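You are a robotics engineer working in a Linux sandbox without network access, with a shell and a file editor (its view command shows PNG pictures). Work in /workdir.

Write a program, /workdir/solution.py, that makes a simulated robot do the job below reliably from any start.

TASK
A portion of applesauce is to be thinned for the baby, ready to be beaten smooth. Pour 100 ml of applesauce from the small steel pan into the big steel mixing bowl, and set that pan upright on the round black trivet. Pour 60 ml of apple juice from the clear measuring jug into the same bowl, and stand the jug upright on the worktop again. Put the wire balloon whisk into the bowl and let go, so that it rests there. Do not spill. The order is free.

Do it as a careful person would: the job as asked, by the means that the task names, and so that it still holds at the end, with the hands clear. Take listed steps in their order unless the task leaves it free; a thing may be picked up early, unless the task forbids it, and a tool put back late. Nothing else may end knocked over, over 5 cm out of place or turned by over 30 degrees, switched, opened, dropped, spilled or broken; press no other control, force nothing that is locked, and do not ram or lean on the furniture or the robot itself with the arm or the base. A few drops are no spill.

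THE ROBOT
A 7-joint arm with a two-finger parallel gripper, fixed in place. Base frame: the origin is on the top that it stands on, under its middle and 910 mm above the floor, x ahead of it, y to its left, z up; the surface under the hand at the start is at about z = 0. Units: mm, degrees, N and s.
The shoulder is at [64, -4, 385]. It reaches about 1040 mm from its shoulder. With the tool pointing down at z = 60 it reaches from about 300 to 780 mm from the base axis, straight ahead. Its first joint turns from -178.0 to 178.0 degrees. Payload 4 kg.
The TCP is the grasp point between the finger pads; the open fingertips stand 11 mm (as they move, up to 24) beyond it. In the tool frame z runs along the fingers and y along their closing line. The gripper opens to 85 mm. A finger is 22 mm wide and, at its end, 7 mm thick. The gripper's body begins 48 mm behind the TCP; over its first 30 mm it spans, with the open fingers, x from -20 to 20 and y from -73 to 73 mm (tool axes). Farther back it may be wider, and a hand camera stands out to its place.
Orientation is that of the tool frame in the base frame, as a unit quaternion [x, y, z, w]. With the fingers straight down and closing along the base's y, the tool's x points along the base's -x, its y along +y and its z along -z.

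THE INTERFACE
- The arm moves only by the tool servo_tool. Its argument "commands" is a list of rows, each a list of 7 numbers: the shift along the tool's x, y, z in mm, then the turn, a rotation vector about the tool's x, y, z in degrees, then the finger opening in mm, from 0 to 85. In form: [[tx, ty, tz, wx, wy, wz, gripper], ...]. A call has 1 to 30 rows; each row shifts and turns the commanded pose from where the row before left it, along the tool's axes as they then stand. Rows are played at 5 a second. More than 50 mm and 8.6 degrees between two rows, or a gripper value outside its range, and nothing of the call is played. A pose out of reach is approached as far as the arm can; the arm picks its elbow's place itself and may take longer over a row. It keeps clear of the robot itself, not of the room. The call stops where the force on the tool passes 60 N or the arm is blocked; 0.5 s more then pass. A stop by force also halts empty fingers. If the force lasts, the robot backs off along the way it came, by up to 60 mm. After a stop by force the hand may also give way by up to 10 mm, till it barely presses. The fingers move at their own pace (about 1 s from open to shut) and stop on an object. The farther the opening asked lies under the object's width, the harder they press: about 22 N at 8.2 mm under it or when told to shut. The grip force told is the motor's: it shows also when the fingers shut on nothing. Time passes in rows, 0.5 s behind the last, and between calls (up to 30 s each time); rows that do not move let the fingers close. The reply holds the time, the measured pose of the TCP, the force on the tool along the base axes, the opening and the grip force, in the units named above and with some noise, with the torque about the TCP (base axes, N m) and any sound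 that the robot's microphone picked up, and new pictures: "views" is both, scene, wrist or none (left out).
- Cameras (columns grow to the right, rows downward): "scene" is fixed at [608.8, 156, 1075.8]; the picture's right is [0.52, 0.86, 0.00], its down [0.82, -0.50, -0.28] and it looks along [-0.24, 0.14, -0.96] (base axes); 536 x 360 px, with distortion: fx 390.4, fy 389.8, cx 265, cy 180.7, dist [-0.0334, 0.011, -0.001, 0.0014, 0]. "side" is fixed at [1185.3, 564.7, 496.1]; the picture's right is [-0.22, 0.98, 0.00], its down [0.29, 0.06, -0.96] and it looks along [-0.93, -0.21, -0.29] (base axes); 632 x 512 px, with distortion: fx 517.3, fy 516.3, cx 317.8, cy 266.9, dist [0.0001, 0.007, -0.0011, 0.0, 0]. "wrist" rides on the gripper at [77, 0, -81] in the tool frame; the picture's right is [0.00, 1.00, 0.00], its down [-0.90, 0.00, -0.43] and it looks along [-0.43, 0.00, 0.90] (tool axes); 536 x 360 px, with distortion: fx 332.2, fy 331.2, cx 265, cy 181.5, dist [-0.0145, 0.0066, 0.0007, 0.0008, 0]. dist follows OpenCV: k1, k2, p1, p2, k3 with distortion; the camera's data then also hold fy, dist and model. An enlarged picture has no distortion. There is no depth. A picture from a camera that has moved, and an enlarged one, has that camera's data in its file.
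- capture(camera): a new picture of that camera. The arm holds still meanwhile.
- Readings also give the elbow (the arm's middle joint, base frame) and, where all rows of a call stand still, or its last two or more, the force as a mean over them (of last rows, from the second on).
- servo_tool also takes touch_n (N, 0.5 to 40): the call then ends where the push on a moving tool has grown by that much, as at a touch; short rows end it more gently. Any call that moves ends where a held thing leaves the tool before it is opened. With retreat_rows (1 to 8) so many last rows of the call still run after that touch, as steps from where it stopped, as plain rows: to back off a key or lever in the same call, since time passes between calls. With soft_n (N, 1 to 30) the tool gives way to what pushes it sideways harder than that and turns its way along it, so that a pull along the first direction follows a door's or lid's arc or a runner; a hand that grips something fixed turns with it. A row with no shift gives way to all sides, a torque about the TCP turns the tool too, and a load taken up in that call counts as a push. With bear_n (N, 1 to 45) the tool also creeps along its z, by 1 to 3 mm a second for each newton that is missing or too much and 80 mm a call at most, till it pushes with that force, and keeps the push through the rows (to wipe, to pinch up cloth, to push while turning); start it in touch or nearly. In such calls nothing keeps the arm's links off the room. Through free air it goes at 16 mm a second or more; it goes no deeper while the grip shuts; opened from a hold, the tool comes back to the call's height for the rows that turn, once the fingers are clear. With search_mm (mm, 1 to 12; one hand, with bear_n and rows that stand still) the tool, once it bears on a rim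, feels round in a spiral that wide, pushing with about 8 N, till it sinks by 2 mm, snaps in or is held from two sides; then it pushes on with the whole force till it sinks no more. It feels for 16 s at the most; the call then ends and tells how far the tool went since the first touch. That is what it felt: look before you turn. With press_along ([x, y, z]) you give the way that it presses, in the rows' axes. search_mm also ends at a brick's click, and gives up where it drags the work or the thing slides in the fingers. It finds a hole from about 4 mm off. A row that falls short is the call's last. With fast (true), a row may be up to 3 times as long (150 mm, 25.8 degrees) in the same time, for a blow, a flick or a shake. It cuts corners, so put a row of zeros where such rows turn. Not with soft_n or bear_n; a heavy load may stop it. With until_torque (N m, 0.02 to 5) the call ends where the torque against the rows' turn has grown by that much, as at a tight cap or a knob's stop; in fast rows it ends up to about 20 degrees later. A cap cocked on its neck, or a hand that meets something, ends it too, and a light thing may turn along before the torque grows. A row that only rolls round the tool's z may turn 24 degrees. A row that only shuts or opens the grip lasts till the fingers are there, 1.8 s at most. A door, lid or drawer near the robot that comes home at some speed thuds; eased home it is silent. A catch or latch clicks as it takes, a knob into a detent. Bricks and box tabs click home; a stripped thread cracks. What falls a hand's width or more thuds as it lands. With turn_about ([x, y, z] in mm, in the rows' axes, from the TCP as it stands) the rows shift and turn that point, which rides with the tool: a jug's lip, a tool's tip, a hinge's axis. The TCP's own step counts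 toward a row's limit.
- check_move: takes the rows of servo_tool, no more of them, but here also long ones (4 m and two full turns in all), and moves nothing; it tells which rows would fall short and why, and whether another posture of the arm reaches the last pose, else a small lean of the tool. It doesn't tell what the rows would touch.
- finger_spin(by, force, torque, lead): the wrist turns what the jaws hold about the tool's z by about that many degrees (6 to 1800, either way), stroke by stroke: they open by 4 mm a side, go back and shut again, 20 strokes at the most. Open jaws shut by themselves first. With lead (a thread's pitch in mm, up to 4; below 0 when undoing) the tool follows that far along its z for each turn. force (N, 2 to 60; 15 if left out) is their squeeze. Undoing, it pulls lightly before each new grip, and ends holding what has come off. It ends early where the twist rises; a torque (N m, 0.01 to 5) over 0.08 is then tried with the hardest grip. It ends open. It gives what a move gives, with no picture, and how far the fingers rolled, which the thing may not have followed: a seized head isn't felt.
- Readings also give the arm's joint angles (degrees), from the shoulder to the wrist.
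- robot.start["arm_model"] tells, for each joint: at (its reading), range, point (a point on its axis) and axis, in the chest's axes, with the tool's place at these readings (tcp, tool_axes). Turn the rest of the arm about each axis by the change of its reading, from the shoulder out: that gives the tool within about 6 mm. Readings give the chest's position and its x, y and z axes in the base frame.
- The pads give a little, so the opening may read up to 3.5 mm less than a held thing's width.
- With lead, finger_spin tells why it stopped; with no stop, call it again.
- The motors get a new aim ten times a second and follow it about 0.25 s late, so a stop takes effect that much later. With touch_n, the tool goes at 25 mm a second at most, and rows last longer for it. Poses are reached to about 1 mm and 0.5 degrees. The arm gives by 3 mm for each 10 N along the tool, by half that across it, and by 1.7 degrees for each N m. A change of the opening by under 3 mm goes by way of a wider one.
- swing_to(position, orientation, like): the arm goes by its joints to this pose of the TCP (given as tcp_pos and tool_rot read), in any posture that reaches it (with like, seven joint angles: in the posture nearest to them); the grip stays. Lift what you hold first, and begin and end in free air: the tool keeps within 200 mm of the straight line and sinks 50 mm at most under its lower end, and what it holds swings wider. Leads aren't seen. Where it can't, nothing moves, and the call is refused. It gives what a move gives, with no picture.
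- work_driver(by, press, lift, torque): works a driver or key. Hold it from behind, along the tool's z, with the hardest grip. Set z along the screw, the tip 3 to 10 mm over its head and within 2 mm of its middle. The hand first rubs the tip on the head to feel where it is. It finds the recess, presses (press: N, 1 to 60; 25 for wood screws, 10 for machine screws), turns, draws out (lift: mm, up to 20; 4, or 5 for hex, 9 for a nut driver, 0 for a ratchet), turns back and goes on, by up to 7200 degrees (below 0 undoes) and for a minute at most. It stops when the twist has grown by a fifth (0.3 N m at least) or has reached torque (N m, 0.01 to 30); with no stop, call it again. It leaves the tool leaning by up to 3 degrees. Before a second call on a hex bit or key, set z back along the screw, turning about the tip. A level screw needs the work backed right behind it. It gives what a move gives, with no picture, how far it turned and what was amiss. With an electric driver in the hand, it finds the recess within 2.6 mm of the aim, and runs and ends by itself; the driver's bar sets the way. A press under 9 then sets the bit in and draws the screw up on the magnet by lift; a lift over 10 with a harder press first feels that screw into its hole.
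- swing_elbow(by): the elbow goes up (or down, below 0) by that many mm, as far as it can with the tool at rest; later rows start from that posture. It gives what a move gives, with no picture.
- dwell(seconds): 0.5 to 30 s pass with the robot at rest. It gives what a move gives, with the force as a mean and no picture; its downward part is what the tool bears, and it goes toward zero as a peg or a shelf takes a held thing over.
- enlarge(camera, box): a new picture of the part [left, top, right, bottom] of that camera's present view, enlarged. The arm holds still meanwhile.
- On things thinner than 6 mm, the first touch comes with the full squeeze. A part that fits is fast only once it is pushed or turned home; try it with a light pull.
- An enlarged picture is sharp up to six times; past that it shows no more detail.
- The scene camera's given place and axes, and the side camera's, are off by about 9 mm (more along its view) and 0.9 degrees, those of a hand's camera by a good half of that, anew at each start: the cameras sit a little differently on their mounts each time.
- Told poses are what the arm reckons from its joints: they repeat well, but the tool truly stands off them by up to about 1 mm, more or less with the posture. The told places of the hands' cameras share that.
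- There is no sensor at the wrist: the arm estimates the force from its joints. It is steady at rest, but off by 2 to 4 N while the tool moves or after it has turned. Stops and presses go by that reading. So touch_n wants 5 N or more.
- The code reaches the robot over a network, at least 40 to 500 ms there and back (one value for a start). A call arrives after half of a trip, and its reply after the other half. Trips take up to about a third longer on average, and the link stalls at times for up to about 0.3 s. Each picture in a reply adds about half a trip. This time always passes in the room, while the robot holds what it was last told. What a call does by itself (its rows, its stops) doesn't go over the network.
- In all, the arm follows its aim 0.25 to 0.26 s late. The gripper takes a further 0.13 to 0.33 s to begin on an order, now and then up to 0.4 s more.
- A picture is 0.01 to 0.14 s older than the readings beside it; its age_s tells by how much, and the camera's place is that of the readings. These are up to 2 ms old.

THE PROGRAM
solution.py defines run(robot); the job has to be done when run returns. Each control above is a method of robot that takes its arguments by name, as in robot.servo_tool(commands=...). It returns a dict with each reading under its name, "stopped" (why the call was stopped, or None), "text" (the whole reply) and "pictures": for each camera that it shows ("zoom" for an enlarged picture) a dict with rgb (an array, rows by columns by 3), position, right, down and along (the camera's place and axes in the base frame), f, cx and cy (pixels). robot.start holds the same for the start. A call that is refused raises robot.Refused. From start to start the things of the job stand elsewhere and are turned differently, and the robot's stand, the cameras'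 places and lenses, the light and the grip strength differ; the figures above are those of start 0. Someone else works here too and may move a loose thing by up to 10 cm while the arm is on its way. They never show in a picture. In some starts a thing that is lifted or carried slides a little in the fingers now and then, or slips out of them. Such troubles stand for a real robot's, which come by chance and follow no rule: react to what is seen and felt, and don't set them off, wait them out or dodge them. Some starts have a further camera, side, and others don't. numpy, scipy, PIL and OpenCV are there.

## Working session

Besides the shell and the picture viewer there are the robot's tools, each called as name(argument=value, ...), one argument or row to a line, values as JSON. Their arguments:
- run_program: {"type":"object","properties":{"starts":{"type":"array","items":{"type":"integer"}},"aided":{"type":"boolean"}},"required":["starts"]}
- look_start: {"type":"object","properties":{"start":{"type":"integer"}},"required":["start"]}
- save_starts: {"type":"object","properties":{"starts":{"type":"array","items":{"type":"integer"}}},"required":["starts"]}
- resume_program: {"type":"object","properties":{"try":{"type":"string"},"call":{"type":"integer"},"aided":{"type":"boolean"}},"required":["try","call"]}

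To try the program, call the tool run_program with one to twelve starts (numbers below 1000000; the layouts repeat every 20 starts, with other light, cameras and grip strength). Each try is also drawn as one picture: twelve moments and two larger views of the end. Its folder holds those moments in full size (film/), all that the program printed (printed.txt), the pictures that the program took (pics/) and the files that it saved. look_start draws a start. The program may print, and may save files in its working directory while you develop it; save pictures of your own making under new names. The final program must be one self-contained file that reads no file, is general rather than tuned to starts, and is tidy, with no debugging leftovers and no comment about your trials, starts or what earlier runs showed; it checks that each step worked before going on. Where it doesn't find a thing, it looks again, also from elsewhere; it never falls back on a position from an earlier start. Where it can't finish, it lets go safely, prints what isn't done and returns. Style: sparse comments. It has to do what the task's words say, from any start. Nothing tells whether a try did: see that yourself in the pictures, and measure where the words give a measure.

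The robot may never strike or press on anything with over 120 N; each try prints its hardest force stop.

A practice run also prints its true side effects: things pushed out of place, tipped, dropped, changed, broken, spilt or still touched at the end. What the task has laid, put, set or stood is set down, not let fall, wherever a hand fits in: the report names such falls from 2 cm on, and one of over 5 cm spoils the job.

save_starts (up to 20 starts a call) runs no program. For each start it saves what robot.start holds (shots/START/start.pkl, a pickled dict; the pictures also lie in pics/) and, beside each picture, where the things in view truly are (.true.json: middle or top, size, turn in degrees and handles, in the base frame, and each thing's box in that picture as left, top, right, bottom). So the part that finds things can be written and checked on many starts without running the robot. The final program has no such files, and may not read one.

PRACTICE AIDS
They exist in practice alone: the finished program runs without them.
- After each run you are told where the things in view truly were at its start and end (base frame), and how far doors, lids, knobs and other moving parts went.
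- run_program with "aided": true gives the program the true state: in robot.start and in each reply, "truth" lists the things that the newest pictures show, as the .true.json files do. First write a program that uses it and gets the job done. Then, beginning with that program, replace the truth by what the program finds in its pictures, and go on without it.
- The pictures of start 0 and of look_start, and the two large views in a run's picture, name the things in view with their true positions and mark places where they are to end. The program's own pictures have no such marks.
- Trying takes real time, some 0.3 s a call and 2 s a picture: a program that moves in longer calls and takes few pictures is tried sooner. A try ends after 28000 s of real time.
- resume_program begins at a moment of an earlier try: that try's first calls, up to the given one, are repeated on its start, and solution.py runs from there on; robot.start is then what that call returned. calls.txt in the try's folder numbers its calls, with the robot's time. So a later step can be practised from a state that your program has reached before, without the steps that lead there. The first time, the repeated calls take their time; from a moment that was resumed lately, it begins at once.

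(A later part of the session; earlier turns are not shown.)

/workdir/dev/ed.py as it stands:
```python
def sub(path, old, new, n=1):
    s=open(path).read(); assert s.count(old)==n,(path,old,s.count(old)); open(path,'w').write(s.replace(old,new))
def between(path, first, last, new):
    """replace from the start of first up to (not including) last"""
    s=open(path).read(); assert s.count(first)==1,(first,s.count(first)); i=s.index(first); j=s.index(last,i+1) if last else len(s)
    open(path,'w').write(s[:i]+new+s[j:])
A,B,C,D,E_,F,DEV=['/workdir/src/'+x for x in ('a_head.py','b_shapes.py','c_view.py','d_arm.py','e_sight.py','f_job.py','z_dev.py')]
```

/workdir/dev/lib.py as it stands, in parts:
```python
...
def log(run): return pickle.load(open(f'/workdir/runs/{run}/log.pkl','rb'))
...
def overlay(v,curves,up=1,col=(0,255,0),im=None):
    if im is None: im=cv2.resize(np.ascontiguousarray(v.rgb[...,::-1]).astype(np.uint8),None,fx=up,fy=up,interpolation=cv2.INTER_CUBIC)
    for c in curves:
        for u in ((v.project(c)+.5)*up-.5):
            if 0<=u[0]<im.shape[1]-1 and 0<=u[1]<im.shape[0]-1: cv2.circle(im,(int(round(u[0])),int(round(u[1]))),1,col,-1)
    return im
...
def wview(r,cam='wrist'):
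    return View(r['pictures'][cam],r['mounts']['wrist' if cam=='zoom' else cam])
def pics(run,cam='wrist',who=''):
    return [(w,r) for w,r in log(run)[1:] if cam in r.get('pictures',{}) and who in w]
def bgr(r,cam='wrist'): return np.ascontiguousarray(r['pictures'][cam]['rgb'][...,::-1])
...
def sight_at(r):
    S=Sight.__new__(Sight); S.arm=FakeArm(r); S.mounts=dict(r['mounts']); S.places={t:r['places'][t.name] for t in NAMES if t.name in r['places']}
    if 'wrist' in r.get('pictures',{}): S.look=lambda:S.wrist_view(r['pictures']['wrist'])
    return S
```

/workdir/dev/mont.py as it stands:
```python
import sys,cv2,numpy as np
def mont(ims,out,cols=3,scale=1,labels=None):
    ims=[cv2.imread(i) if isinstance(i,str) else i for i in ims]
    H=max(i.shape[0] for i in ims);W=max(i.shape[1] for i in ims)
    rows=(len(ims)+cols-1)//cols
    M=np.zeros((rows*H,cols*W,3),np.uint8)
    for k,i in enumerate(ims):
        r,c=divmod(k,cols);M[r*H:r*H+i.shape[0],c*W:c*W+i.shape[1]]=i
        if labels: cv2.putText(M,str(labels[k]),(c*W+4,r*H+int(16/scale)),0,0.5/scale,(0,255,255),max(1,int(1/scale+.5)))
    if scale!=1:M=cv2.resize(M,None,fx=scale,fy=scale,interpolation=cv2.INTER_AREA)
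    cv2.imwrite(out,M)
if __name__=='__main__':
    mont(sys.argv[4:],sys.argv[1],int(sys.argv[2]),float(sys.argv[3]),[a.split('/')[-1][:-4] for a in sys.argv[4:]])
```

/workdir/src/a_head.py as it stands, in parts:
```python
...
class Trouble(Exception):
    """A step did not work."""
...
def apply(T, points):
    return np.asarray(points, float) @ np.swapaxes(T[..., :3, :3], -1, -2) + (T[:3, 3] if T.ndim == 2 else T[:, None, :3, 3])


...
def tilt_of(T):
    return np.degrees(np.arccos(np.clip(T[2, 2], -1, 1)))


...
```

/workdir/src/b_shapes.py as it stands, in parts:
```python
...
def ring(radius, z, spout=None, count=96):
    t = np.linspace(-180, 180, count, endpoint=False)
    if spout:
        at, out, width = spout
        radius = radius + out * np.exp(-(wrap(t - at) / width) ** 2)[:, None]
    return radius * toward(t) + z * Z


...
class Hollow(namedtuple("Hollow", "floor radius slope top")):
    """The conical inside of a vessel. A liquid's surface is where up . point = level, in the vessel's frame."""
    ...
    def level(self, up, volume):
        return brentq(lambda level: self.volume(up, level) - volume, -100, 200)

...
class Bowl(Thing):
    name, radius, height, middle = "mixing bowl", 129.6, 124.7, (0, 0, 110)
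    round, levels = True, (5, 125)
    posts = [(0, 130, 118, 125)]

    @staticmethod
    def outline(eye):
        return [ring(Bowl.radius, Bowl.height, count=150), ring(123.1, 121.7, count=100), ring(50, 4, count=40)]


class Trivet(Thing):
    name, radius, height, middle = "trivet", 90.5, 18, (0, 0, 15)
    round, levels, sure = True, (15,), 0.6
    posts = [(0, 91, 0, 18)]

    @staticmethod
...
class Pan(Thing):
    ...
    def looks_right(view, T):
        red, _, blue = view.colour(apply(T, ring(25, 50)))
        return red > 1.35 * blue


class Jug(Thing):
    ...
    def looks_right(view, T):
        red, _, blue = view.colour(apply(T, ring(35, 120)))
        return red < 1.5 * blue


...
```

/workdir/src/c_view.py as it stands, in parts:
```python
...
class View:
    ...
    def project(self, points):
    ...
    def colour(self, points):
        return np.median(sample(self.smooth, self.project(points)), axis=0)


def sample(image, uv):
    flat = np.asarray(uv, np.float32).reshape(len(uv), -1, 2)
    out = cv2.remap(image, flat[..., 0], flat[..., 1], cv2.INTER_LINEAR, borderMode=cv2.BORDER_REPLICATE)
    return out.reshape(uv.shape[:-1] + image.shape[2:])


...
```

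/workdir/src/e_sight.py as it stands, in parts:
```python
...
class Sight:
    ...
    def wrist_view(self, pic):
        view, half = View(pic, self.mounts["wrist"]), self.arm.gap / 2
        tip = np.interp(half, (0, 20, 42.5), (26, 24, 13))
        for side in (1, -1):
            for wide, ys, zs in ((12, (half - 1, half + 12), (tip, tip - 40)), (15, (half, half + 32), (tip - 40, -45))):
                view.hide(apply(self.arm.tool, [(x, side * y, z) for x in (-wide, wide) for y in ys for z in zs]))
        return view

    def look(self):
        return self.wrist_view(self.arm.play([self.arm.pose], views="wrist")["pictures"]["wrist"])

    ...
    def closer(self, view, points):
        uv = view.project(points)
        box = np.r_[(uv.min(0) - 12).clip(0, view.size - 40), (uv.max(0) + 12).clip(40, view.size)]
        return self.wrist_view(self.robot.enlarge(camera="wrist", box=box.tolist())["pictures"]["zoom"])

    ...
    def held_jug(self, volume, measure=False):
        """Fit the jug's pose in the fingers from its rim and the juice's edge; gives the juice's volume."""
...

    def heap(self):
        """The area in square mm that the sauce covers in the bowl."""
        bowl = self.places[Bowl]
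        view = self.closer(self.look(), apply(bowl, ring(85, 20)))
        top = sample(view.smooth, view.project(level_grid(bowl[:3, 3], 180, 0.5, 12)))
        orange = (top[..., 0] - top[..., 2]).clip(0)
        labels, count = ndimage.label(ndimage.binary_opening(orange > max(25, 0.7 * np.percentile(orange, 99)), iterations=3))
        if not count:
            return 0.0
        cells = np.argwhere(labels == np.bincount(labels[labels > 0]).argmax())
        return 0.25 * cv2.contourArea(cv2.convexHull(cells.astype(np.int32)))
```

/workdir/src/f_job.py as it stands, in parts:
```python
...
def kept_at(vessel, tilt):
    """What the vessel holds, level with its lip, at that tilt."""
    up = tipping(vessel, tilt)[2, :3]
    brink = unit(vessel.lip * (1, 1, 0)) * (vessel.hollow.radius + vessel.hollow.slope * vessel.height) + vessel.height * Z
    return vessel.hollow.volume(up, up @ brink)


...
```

```bash
cd /workdir/dev; python3 - <<'E'
from lib import *
ims=[];lab=[]
for s in (24,44,64,1,11,13):
    for w,r in pics(f'016_start{s}','zoom'):
        if ('heap' in w or 'pool' in w) and (r['n']>15 or s==24):
            ims.append(bgr(r,'zoom')); lab.append(f"{s}#{r['n']}")
mont(ims,'../tmp/a.png',4,0.62,lab)
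E
```

```text
(no output)
```

View /workdir/tmp/a.png

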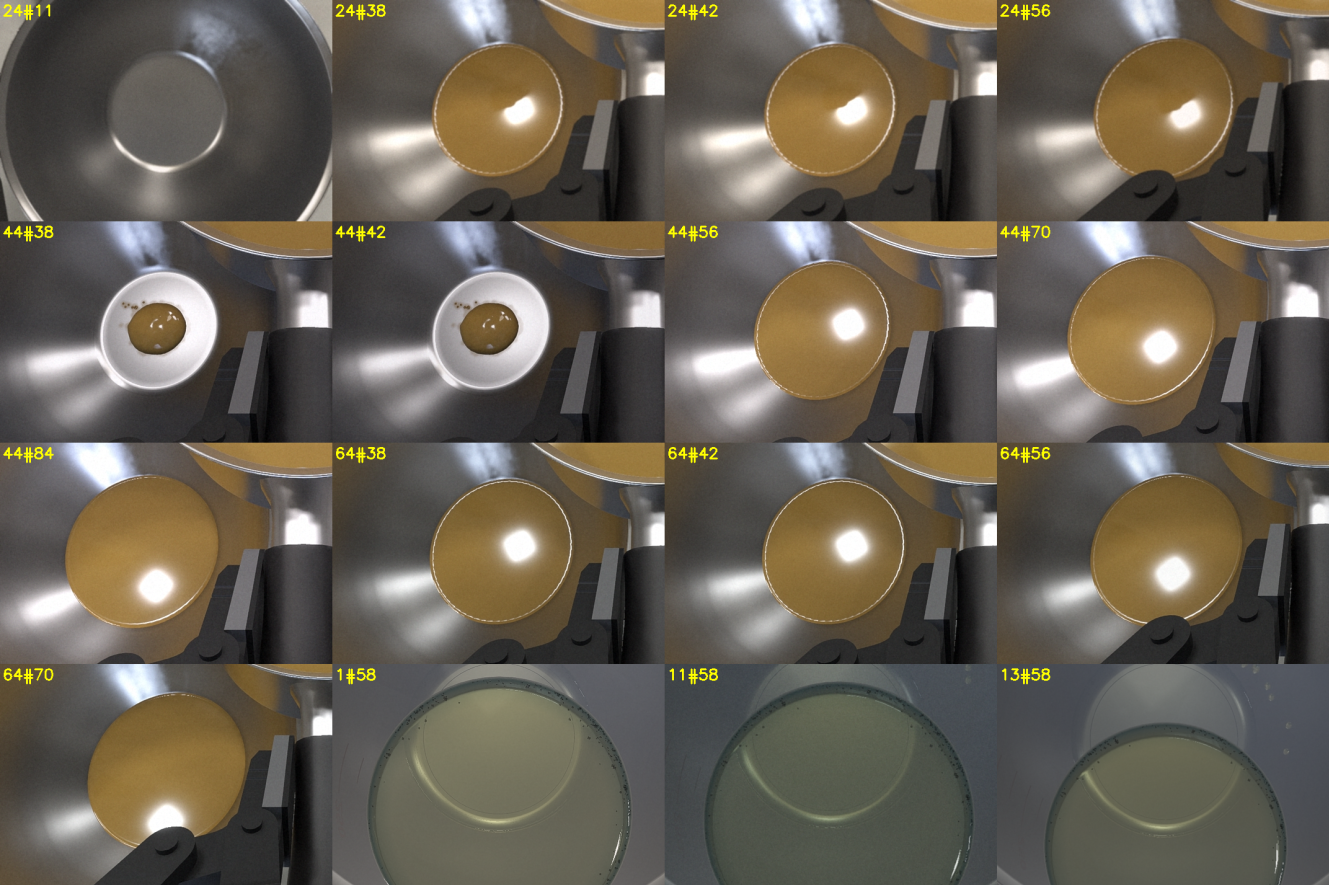

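```bash
cd /workdir/dev; cat > t10.py <<'E'
from lib import *
def pool_ring(r,count=120): return ring(r,4+0.7*max(r-50,0),count=count)
def polar(v,T,rs): return np.array([sample(v.smooth,v.project(apply(T,pool_ring(r)))) for r in rs])
ims=[];lab=[]
for run in ['016_start24','016_start44','016_start64','011_start0','011_start4','011_start5','011_start7']:
    for w,r in pics(run,'zoom','heap'):
        v=wview(r,'zoom'); T=r['places']['mixing bowl']; rs=np.arange(48,78,.125)
        P=polar(v,T,rs)
        ims.append(cv2.resize(P[...,::-1].astype(np.uint8),(300,240))); lab.append(f"{run[9:]}#{r['n']}")
mont(ims,'../tmp/a.png',4,1,lab)
E
python3 t10.py
```

```text
(no output)
```

View /workdir/tmp/a.png

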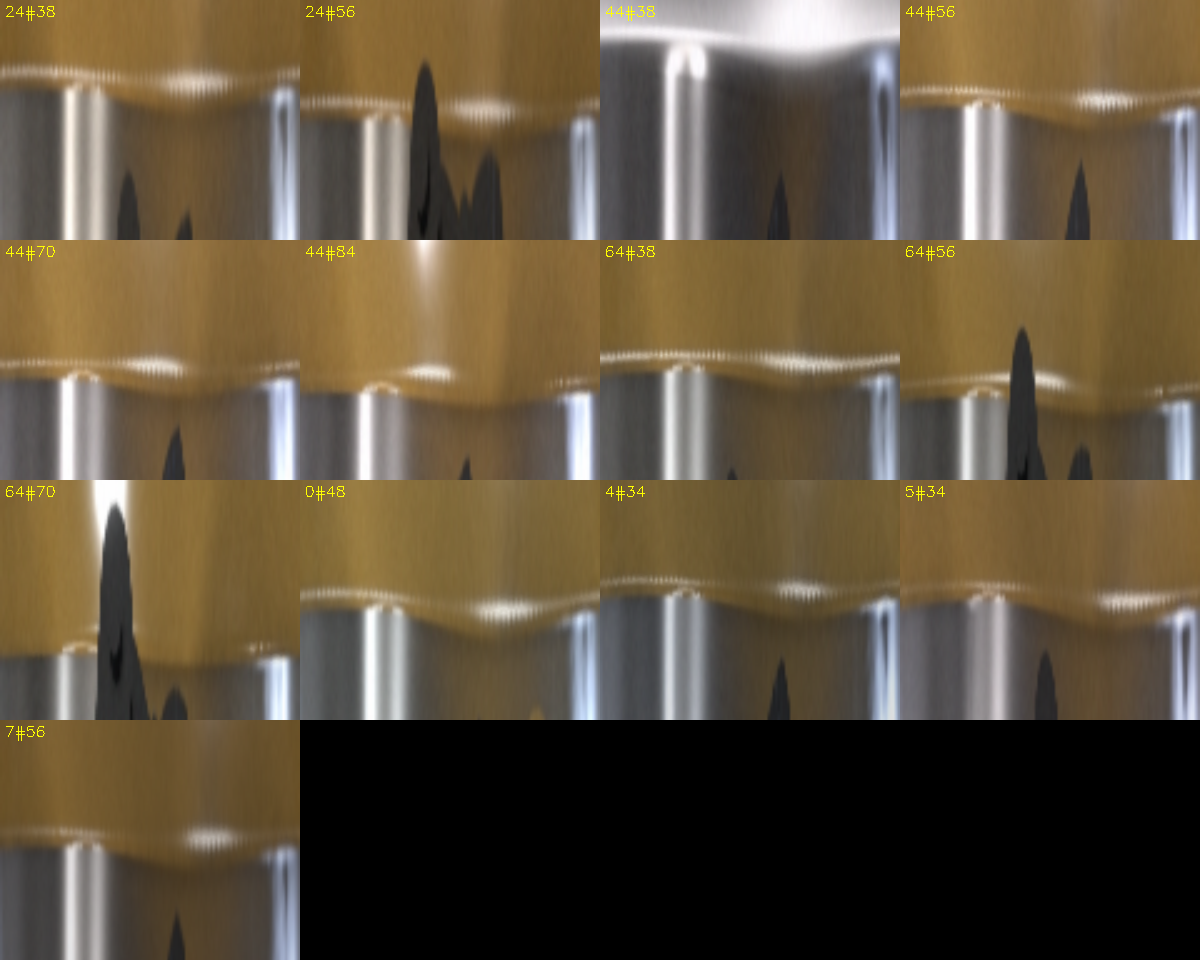

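```bash
cd /workdir/dev; python3 - <<'E'
from ed import *
between(E_,'    def heap(self):',None,'''    def sauce_in_bowl(self):
        """The sauce's volume from the width of its pool; 0 while it does not cover the bowl's floor."""
        bowl = self.places[Bowl]
        view = self.closer(self.look(), apply(bowl, ring(85, 20)))
        if not view.is_orange(apply(bowl, Bowl.shore(44))):
            return 0.0
        radii = np.arange(40, 90, 0.1)
        colours = sample(view.smooth, view.project(apply(bowl, [Bowl.shore(radius) for radius in radii])))
        orange = np.maximum.accumulate(colours[::-1] @ (1, 0, -1))[::-1]  # fills in the glints
        edge = radii[ndimage.gaussian_filter1d(orange, 4, axis=0, order=1).argmin(0)]
        circle = least_squares(lambda x: ring(1, 1) @ x - edge, np.median(edge) * Z, loss="cauchy", f_scale=0.3)
        self.dbg = circle.x, np.mean(np.abs(circle.fun) < 0.7)
        if np.mean(np.abs(circle.fun) < 0.7) < 0.5:
            raise Trouble("the sauce's edge is not seen in the bowl")
        return Bowl.volume(circle.x[2])


''')
sub(B,'''    posts = [(0, 130, 118, 125)]

''','''    posts = [(0, 130, 118, 125)]
    foot, floor, rise = 50, 4, 0.7

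    @staticmethod
    def shore(radius):
        return ring(radius, Bowl.floor + Bowl.rise * max(0, radius - Bowl.foot))

    @staticmethod
    def volume(radius):
        return np.pi * Bowl.rise * (radius ** 3 - Bowl.foot ** 3) / 3000

''')
sub(B,'ring(50, 4, count=40)','ring(Bowl.foot, Bowl.floor, count=40)')
sub(B,'''        red, _, blue = view.colour(apply(T, ring(25, 50)))
        return red > 1.35 * blue
''','''        return view.is_orange(apply(T, ring(25, 50)))
''')
sub(B,'''        red, _, blue = view.colour(apply(T, ring(35, 120)))
        return red < 1.5 * blue
''','''        return not view.is_orange(apply(T, ring(35, 120)), 1.5)
''')
sub(C,'''

def sample(''','''
    def is_orange(self, points, ratio=1.35):
        red, _, blue = self.colour(points)
        return red > ratio * blue


def sample(''')
E
cat > t10.py <<'E'
from lib import *
for run in ['016_start24','016_start44','016_start64','011_start0','011_start4','011_start5','011_start7']:
    L=log(run)
    for w,r in pics(run,'zoom','heap'):
        S=sight_at(L[r['n']-1][1]); S.closer=lambda *a:wview(r,'zoom'); S.dbg=None
        tl=max(t.get('tilt',0) for _,q in L[r['n']-8:r['n']] for t in q.get('truth',[]) if 'pan' in t['name'])
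        print(run,r['n'],tl,round(S.sauce_in_bowl(),1),S.dbg, round(kept_at(Pan,tl)))
    for w,r in pics(run,who='apple_juice>find')[:1]:
        S=sight_at(r); S.closer=lambda v,p:v
        print('    top view',round(S.sauce_in_bowl(),1),S.dbg)
E
python3 t10.py
```

```text
016_start24 38 46 67.4 (array([ 0.95,  0.71, 60.08]), np.float64(0.65625)) 197
016_start24 56 50 98.0 (array([ 0.77,  0.69, 63.71]), np.float64(0.6458333333333334)) 163
016_start44 38 43 0.0 None 226
016_start44 56 48 83.5 (array([ 0.67,  0.71, 62.06]), np.float64(0.6875)) 179
016_start44 70 54 119.3 (array([ 0.78,  0.58, 66.02]), np.float64(0.8125)) 133
016_start44 84 57 134.6 (array([ 0.63,  0.43, 67.58]), np.float64(0.8125)) 114
016_start64 38 52 110.5 (array([ 0.27,  0.72, 65.09]), np.float64(0.7291666666666666)) 147
016_start64 56 59 143.2 (array([ 0.42,  0.85, 68.42]), np.float64(0.6770833333333334)) 102
016_start64 70 63 163.5 (array([ 0.39,  0.52, 70.34]), np.float64(0.6875)) 81
011_start0 48 53 111.8 (array([ 0.93,  0.92, 65.23]), np.float64(0.6979166666666666)) 140
    top view 113.4 (array([ 0.05, -0.43, 65.4 ]), np.float64(0.8854166666666666))
011_start4 34 50 95.0 (array([ 0.62,  0.93, 63.38]), np.float64(0.78125)) 163
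    top view 96.1 (array([ 0.04, -0.21, 63.51]), np.float64(0.9375))
011_start5 34 51 104.0 (array([ 0.19,  1.66, 64.38]), np.float64(0.8541666666666666)) 155
    top view 104.8 (array([-0.18,  0.12, 64.47]), np.float64(0.8854166666666666))
011_start7 56 52 105.7 (array([ 0.71,  0.62, 64.57]), np.float64(0.7291666666666666)) 147
    top view 107.6 (array([-0.24, -0.52, 64.78]), np.float64(0.8229166666666666))
```

```bash
cd /workdir/dev; cat > t11.py <<'E'
from lib import *
ims=[];lab=[]
for s in (4,24,44,64):
    run=f'016_start{s}'; L=log(run)
    print(s,[(r['n'],t.get('tilt'),t['yaw']) for w,r in L[-7:] for t in r.get('truth',[]) if 'pan' in t['name']])
    P=pics(run,who='held_pan')[:1]+(pics(run,who='heap')[-1:] or pics(run,who='held_pan')[:1])+pics(run,who='dump')
    for w,r in P: ims.append(bgr(r)); lab.append(f"{s}#{r['n']}")
mont(ims,'../tmp/a.png',3,.8,lab)
E
python3 t11.py
```

```text
4 [(25, 1, -70.0), (26, 1, -70.0), (27, 104, -70.0), (28, 104, -70.0), (29, 104, -70.0), (30, 1, -70.0), (31, 1, -70.0)]
24 [(57, 4, -70.0), (58, 4, -71.0), (59, 104, -73.0), (60, 104, -73.0), (61, 104, -73.0), (62, 4, -70.0), (63, 4, -70.0)]
44 [(85, 1, -80.0), (86, 1, -80.0), (87, 105, -79.0), (88, 105, -79.0), (89, 105, -79.0), (90, 0, -81.0), (91, 0, -80.0)]
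64 [(71, 2, -81.0), (72, 2, -81.0), (73, 104, -81.0), (74, 104, -81.0), (75, 104, -81.0), (76, 2, -81.0), (77, 2, -81.0)]
```

View /workdir/tmp/a.png

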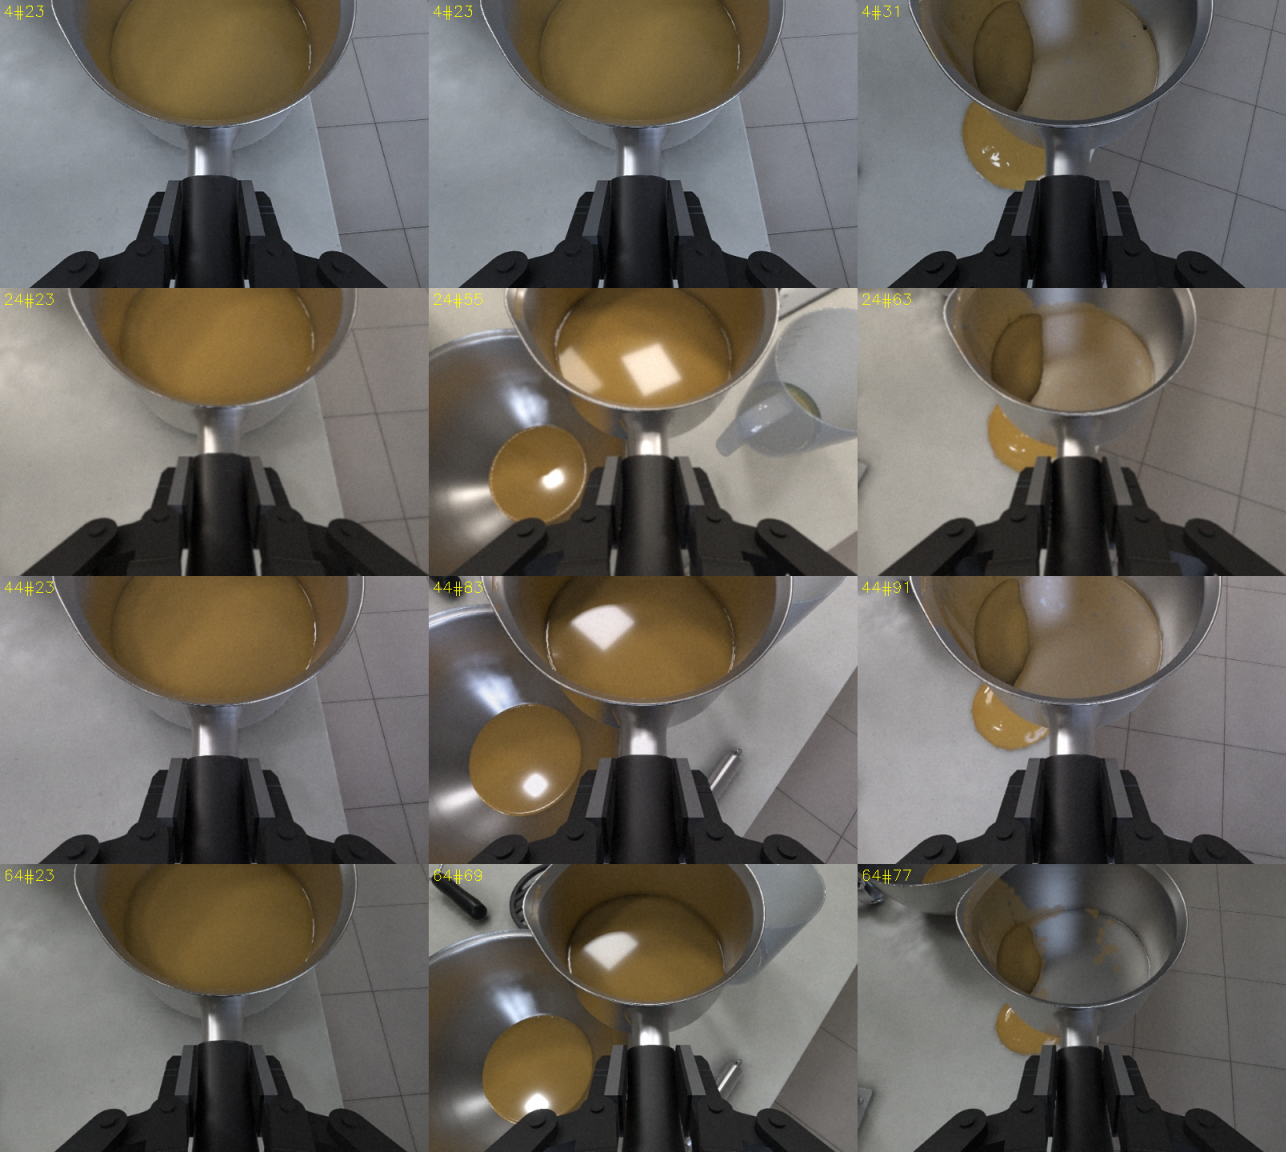

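```bash
cd /workdir/dev; python3 slides.py '016*' | cut -c1-170; cat > t12.py <<'E'
from lib import *
ims=[];lab=[]
for run in ['016_start1','016_start11','016_start13','011_start0','011_start4']:
    L=log(run); Zs=pics(run,'zoom','held_jug')
    for w,r in (Zs[0],Zs[-1]):
        q=L[r['n']-1][1]
        S=sight_at(q); v=S.wrist_view(r['pictures']['zoom']); S.closer=lambda *a:v
        vol=S.held_jug(148 if r is Zs[0][1] else 86,True); T=S.arm.pose
        print(run,r['n'],round(vol,1),'tilt %.1f'%tilt_of(T),[t['tilt'] for t in q['truth'] if 'jug' in t['name']])
        if run.startswith('016'):
            cs=[apply(T,c) for c in Jug.hollow.shore(T[2,:3],Jug.hollow.level(T[2,:3],vol))]
            ims.append(overlay(v,[c[::2] for c in cs])); lab.append(f"{run}#{r['n']} {vol:.0f}")
mont(ims,'../tmp/a.png',2,1,lab)
E
python3 t12.py
```

```text
016_start1 {'measuring jug': 86}
016_start11 {'measuring jug': 89}
016_start13 {'measuring jug': 87}
   measuring jug #32 t76.0-78.8 pour_juice d(base) [ 0.85 -0.91 -3.44] tilt 0->41 gap 21.1->21.1 F25.9
   measuring jug #55 t123.3-127.6 pour_juice d(base) [ 4.45 -0.63 -5.9 ] tilt 54->3 gap 21.1->21.7 F25.6
   measuring jug #59 t129.4-133.2 o_bowl>carry>carry>travel d(base) [ 3.25 -5.54 -6.67] tilt 3->9 gap 21.7->21.7 F26.0
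   measuring jug #63 t145.1-149.3 dump d(base) [-2.99  4.48  2.84] tilt 113->6 gap 21.7->21.7 F25.7
016_start16 {'measuring jug': 28}
   measuring jug #24 t68.0-69.7 take_jug>move d(base) [ -1.08  -3.68 -17.36] tilt 0->3 gap 21.8->21.8 F24.0
   measuring jug #31 t91.3-95.6 dump d(base) [ 2.73 -2.   -4.93] tilt 104->5 gap 21.8->21.8 F23.6
016_start24 {'milk pan': 101}
   milk pan #43 t104.0-107.3 o_bowl>carry>carry>travel d(base) [ 1.29 -0.53 -3.89] tilt 2->4 gap 24.8->24.8 F20.7
   milk pan #57 t130.3-135.6 o_bowl>carry>carry>travel d(base) [-0.06 -0.59 -7.92] tilt 2->4 gap 24.8->24.4 F21.3
016_start4 {'milk pan': 35}
016_start44 {'milk pan': 150}
016_start64 {'milk pan': 127}
   milk pan #35 t91.9-94.2 sauce_bout d(base) [ 1.45 -0.72 -4.12] tilt 29->2 gap 24.8->24.8 F29.8
   milk pan #43 t106.2-108.8 o_bowl>carry>carry>travel d(base) [ 0.41 -0.69 -5.65] tilt 3->6 gap 24.8->24.8 F29.5
   milk pan #54 t130.2-132.1 measure_sauce>move d(base) [ 0.48 -0.39 -4.02] tilt 1->2 gap 24.8->24.4 F29.6
   milk pan #71 t159.6-164.6 o_bowl>carry>carry>travel d(base) [ 0.06 -0.1  -4.49] tilt 1->2 gap 24.4->24.0 F29.4
016_start1 36 140.0 tilt 56.0 [55]
016_start1 54 81.0 tilt 56.5 [55]
016_start11 36 147.3 tilt 56.9 [55]
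016_start11 54 88.8 tilt 55.6 [54]
016_start13 36 145.3 tilt 57.0 [55]
016_start13 54 84.9 tilt 55.9 [54]
011_start0 117 144.9 tilt 56.3 [55]
011_start0 135 82.8 tilt 56.0 [55]
011_start4 70 143.7 tilt 57.4 [55]
011_start4 88 84.2 tilt 56.1 [54]
```

View /workdir/tmp/a.png

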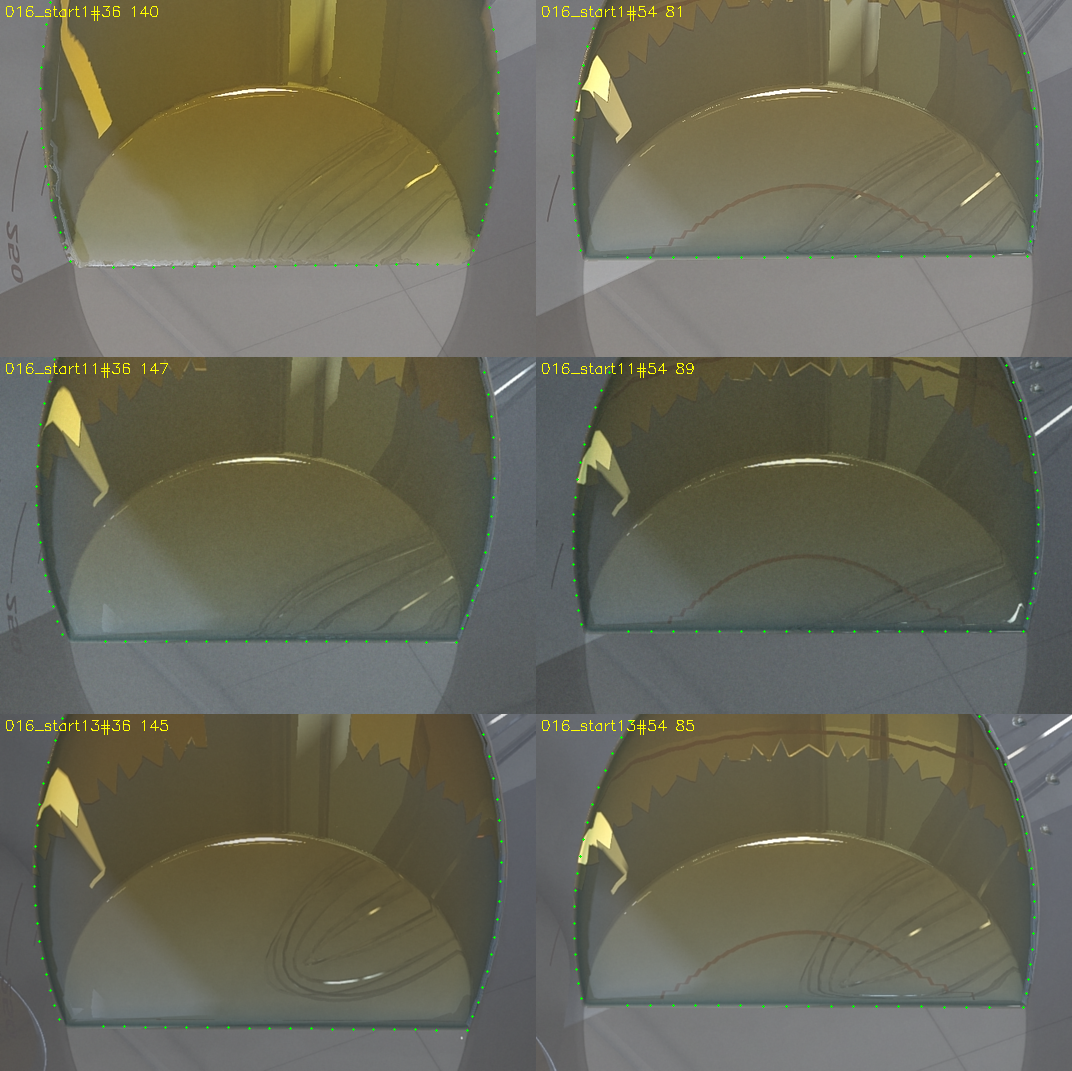

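```bash
cd /workdir/dev; cat > t13.py <<'E'
from lib import *
cases=[]
for run,left in [('016_start1',83),('016_start11',90),('016_start13',86),('011_start0',0),('011_start4',0)]:
    L=log(run); Zs=pics(run,'zoom','held_jug')
    for (w,r),V in ((Zs[0],150),(Zs[-1],left)):
        if V and (run,V)!=('016_start1',150): cases.append((L[r['n']-1][1],r,V))
for floor,radius,slope in eval(sys.argv[1]):
    Jug.hollow=Hollow(floor,radius,slope,145.3); o=[];tl=[]
    for q,r,V in sorted(cases,key=lambda c:-c[2]):
        S=sight_at(q); v=S.wrist_view(r['pictures']['zoom']); S.closer=lambda *a:v
        o.append(S.held_jug(V,True)-V); tl.append(tilt_of(S.arm.pose)-[t['tilt'] for t in q['truth'] if 'jug' in t['name']][0])
    print(floor,radius,slope,np.round(o,1),np.round(tl,1))
E
python3 t13.py "[(5.3,47.7,.0654),(5.3,48.2,.0654),(5.3,48.7,.0654),(4,47.7,.0654),(4,48.3,.0654),(3,48.4,.0654),(6.5,48,.0654)]"
```

```text
5.3 47.7 0.0654 [-2.7 -4.7 -5.1 -6.3 -1.2 -1.1 -2. ] [1.9 2.  1.3 2.4 1.6 1.9 1.5]
5.3 48.2 0.0654 [-4.5 -6.5 -6.6 -8.  -2.  -1.9 -2.9] [2.7 2.7 2.  3.1 2.2 2.5 2. ]
5.3 48.7 0.0654 [ -6.3  -8.5  -7.8 -12.1  -2.8  -2.6  -3.6] [3.5 3.5 2.7 2.5 2.8 3.  2.5]
4 47.7 0.0654 [ 1.5 -0.7 -1.2 -2.1  0.9  0.9 -0. ] [1.  1.2 0.6 1.6 1.  1.4 1. ]
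4 48.3 0.0654 [-1.2 -3.2 -3.4 -4.7 -0.  -0.  -1.1] [2.1 2.2 1.5 2.6 1.7 2.  1.6]
3 48.4 0.0654 [ 1.6 -0.7 -0.9 -2.2  1.5  1.3  0.2] [1.7 1.8 1.1 2.2 1.4 1.8 1.3]
6.5 48 0.0654 [ -7.3  -9.5  -9.3 -10.7  -3.6  -3.4  -4.4] [3.1 3.1 2.4 3.5 2.4 2.7 2.3]
```

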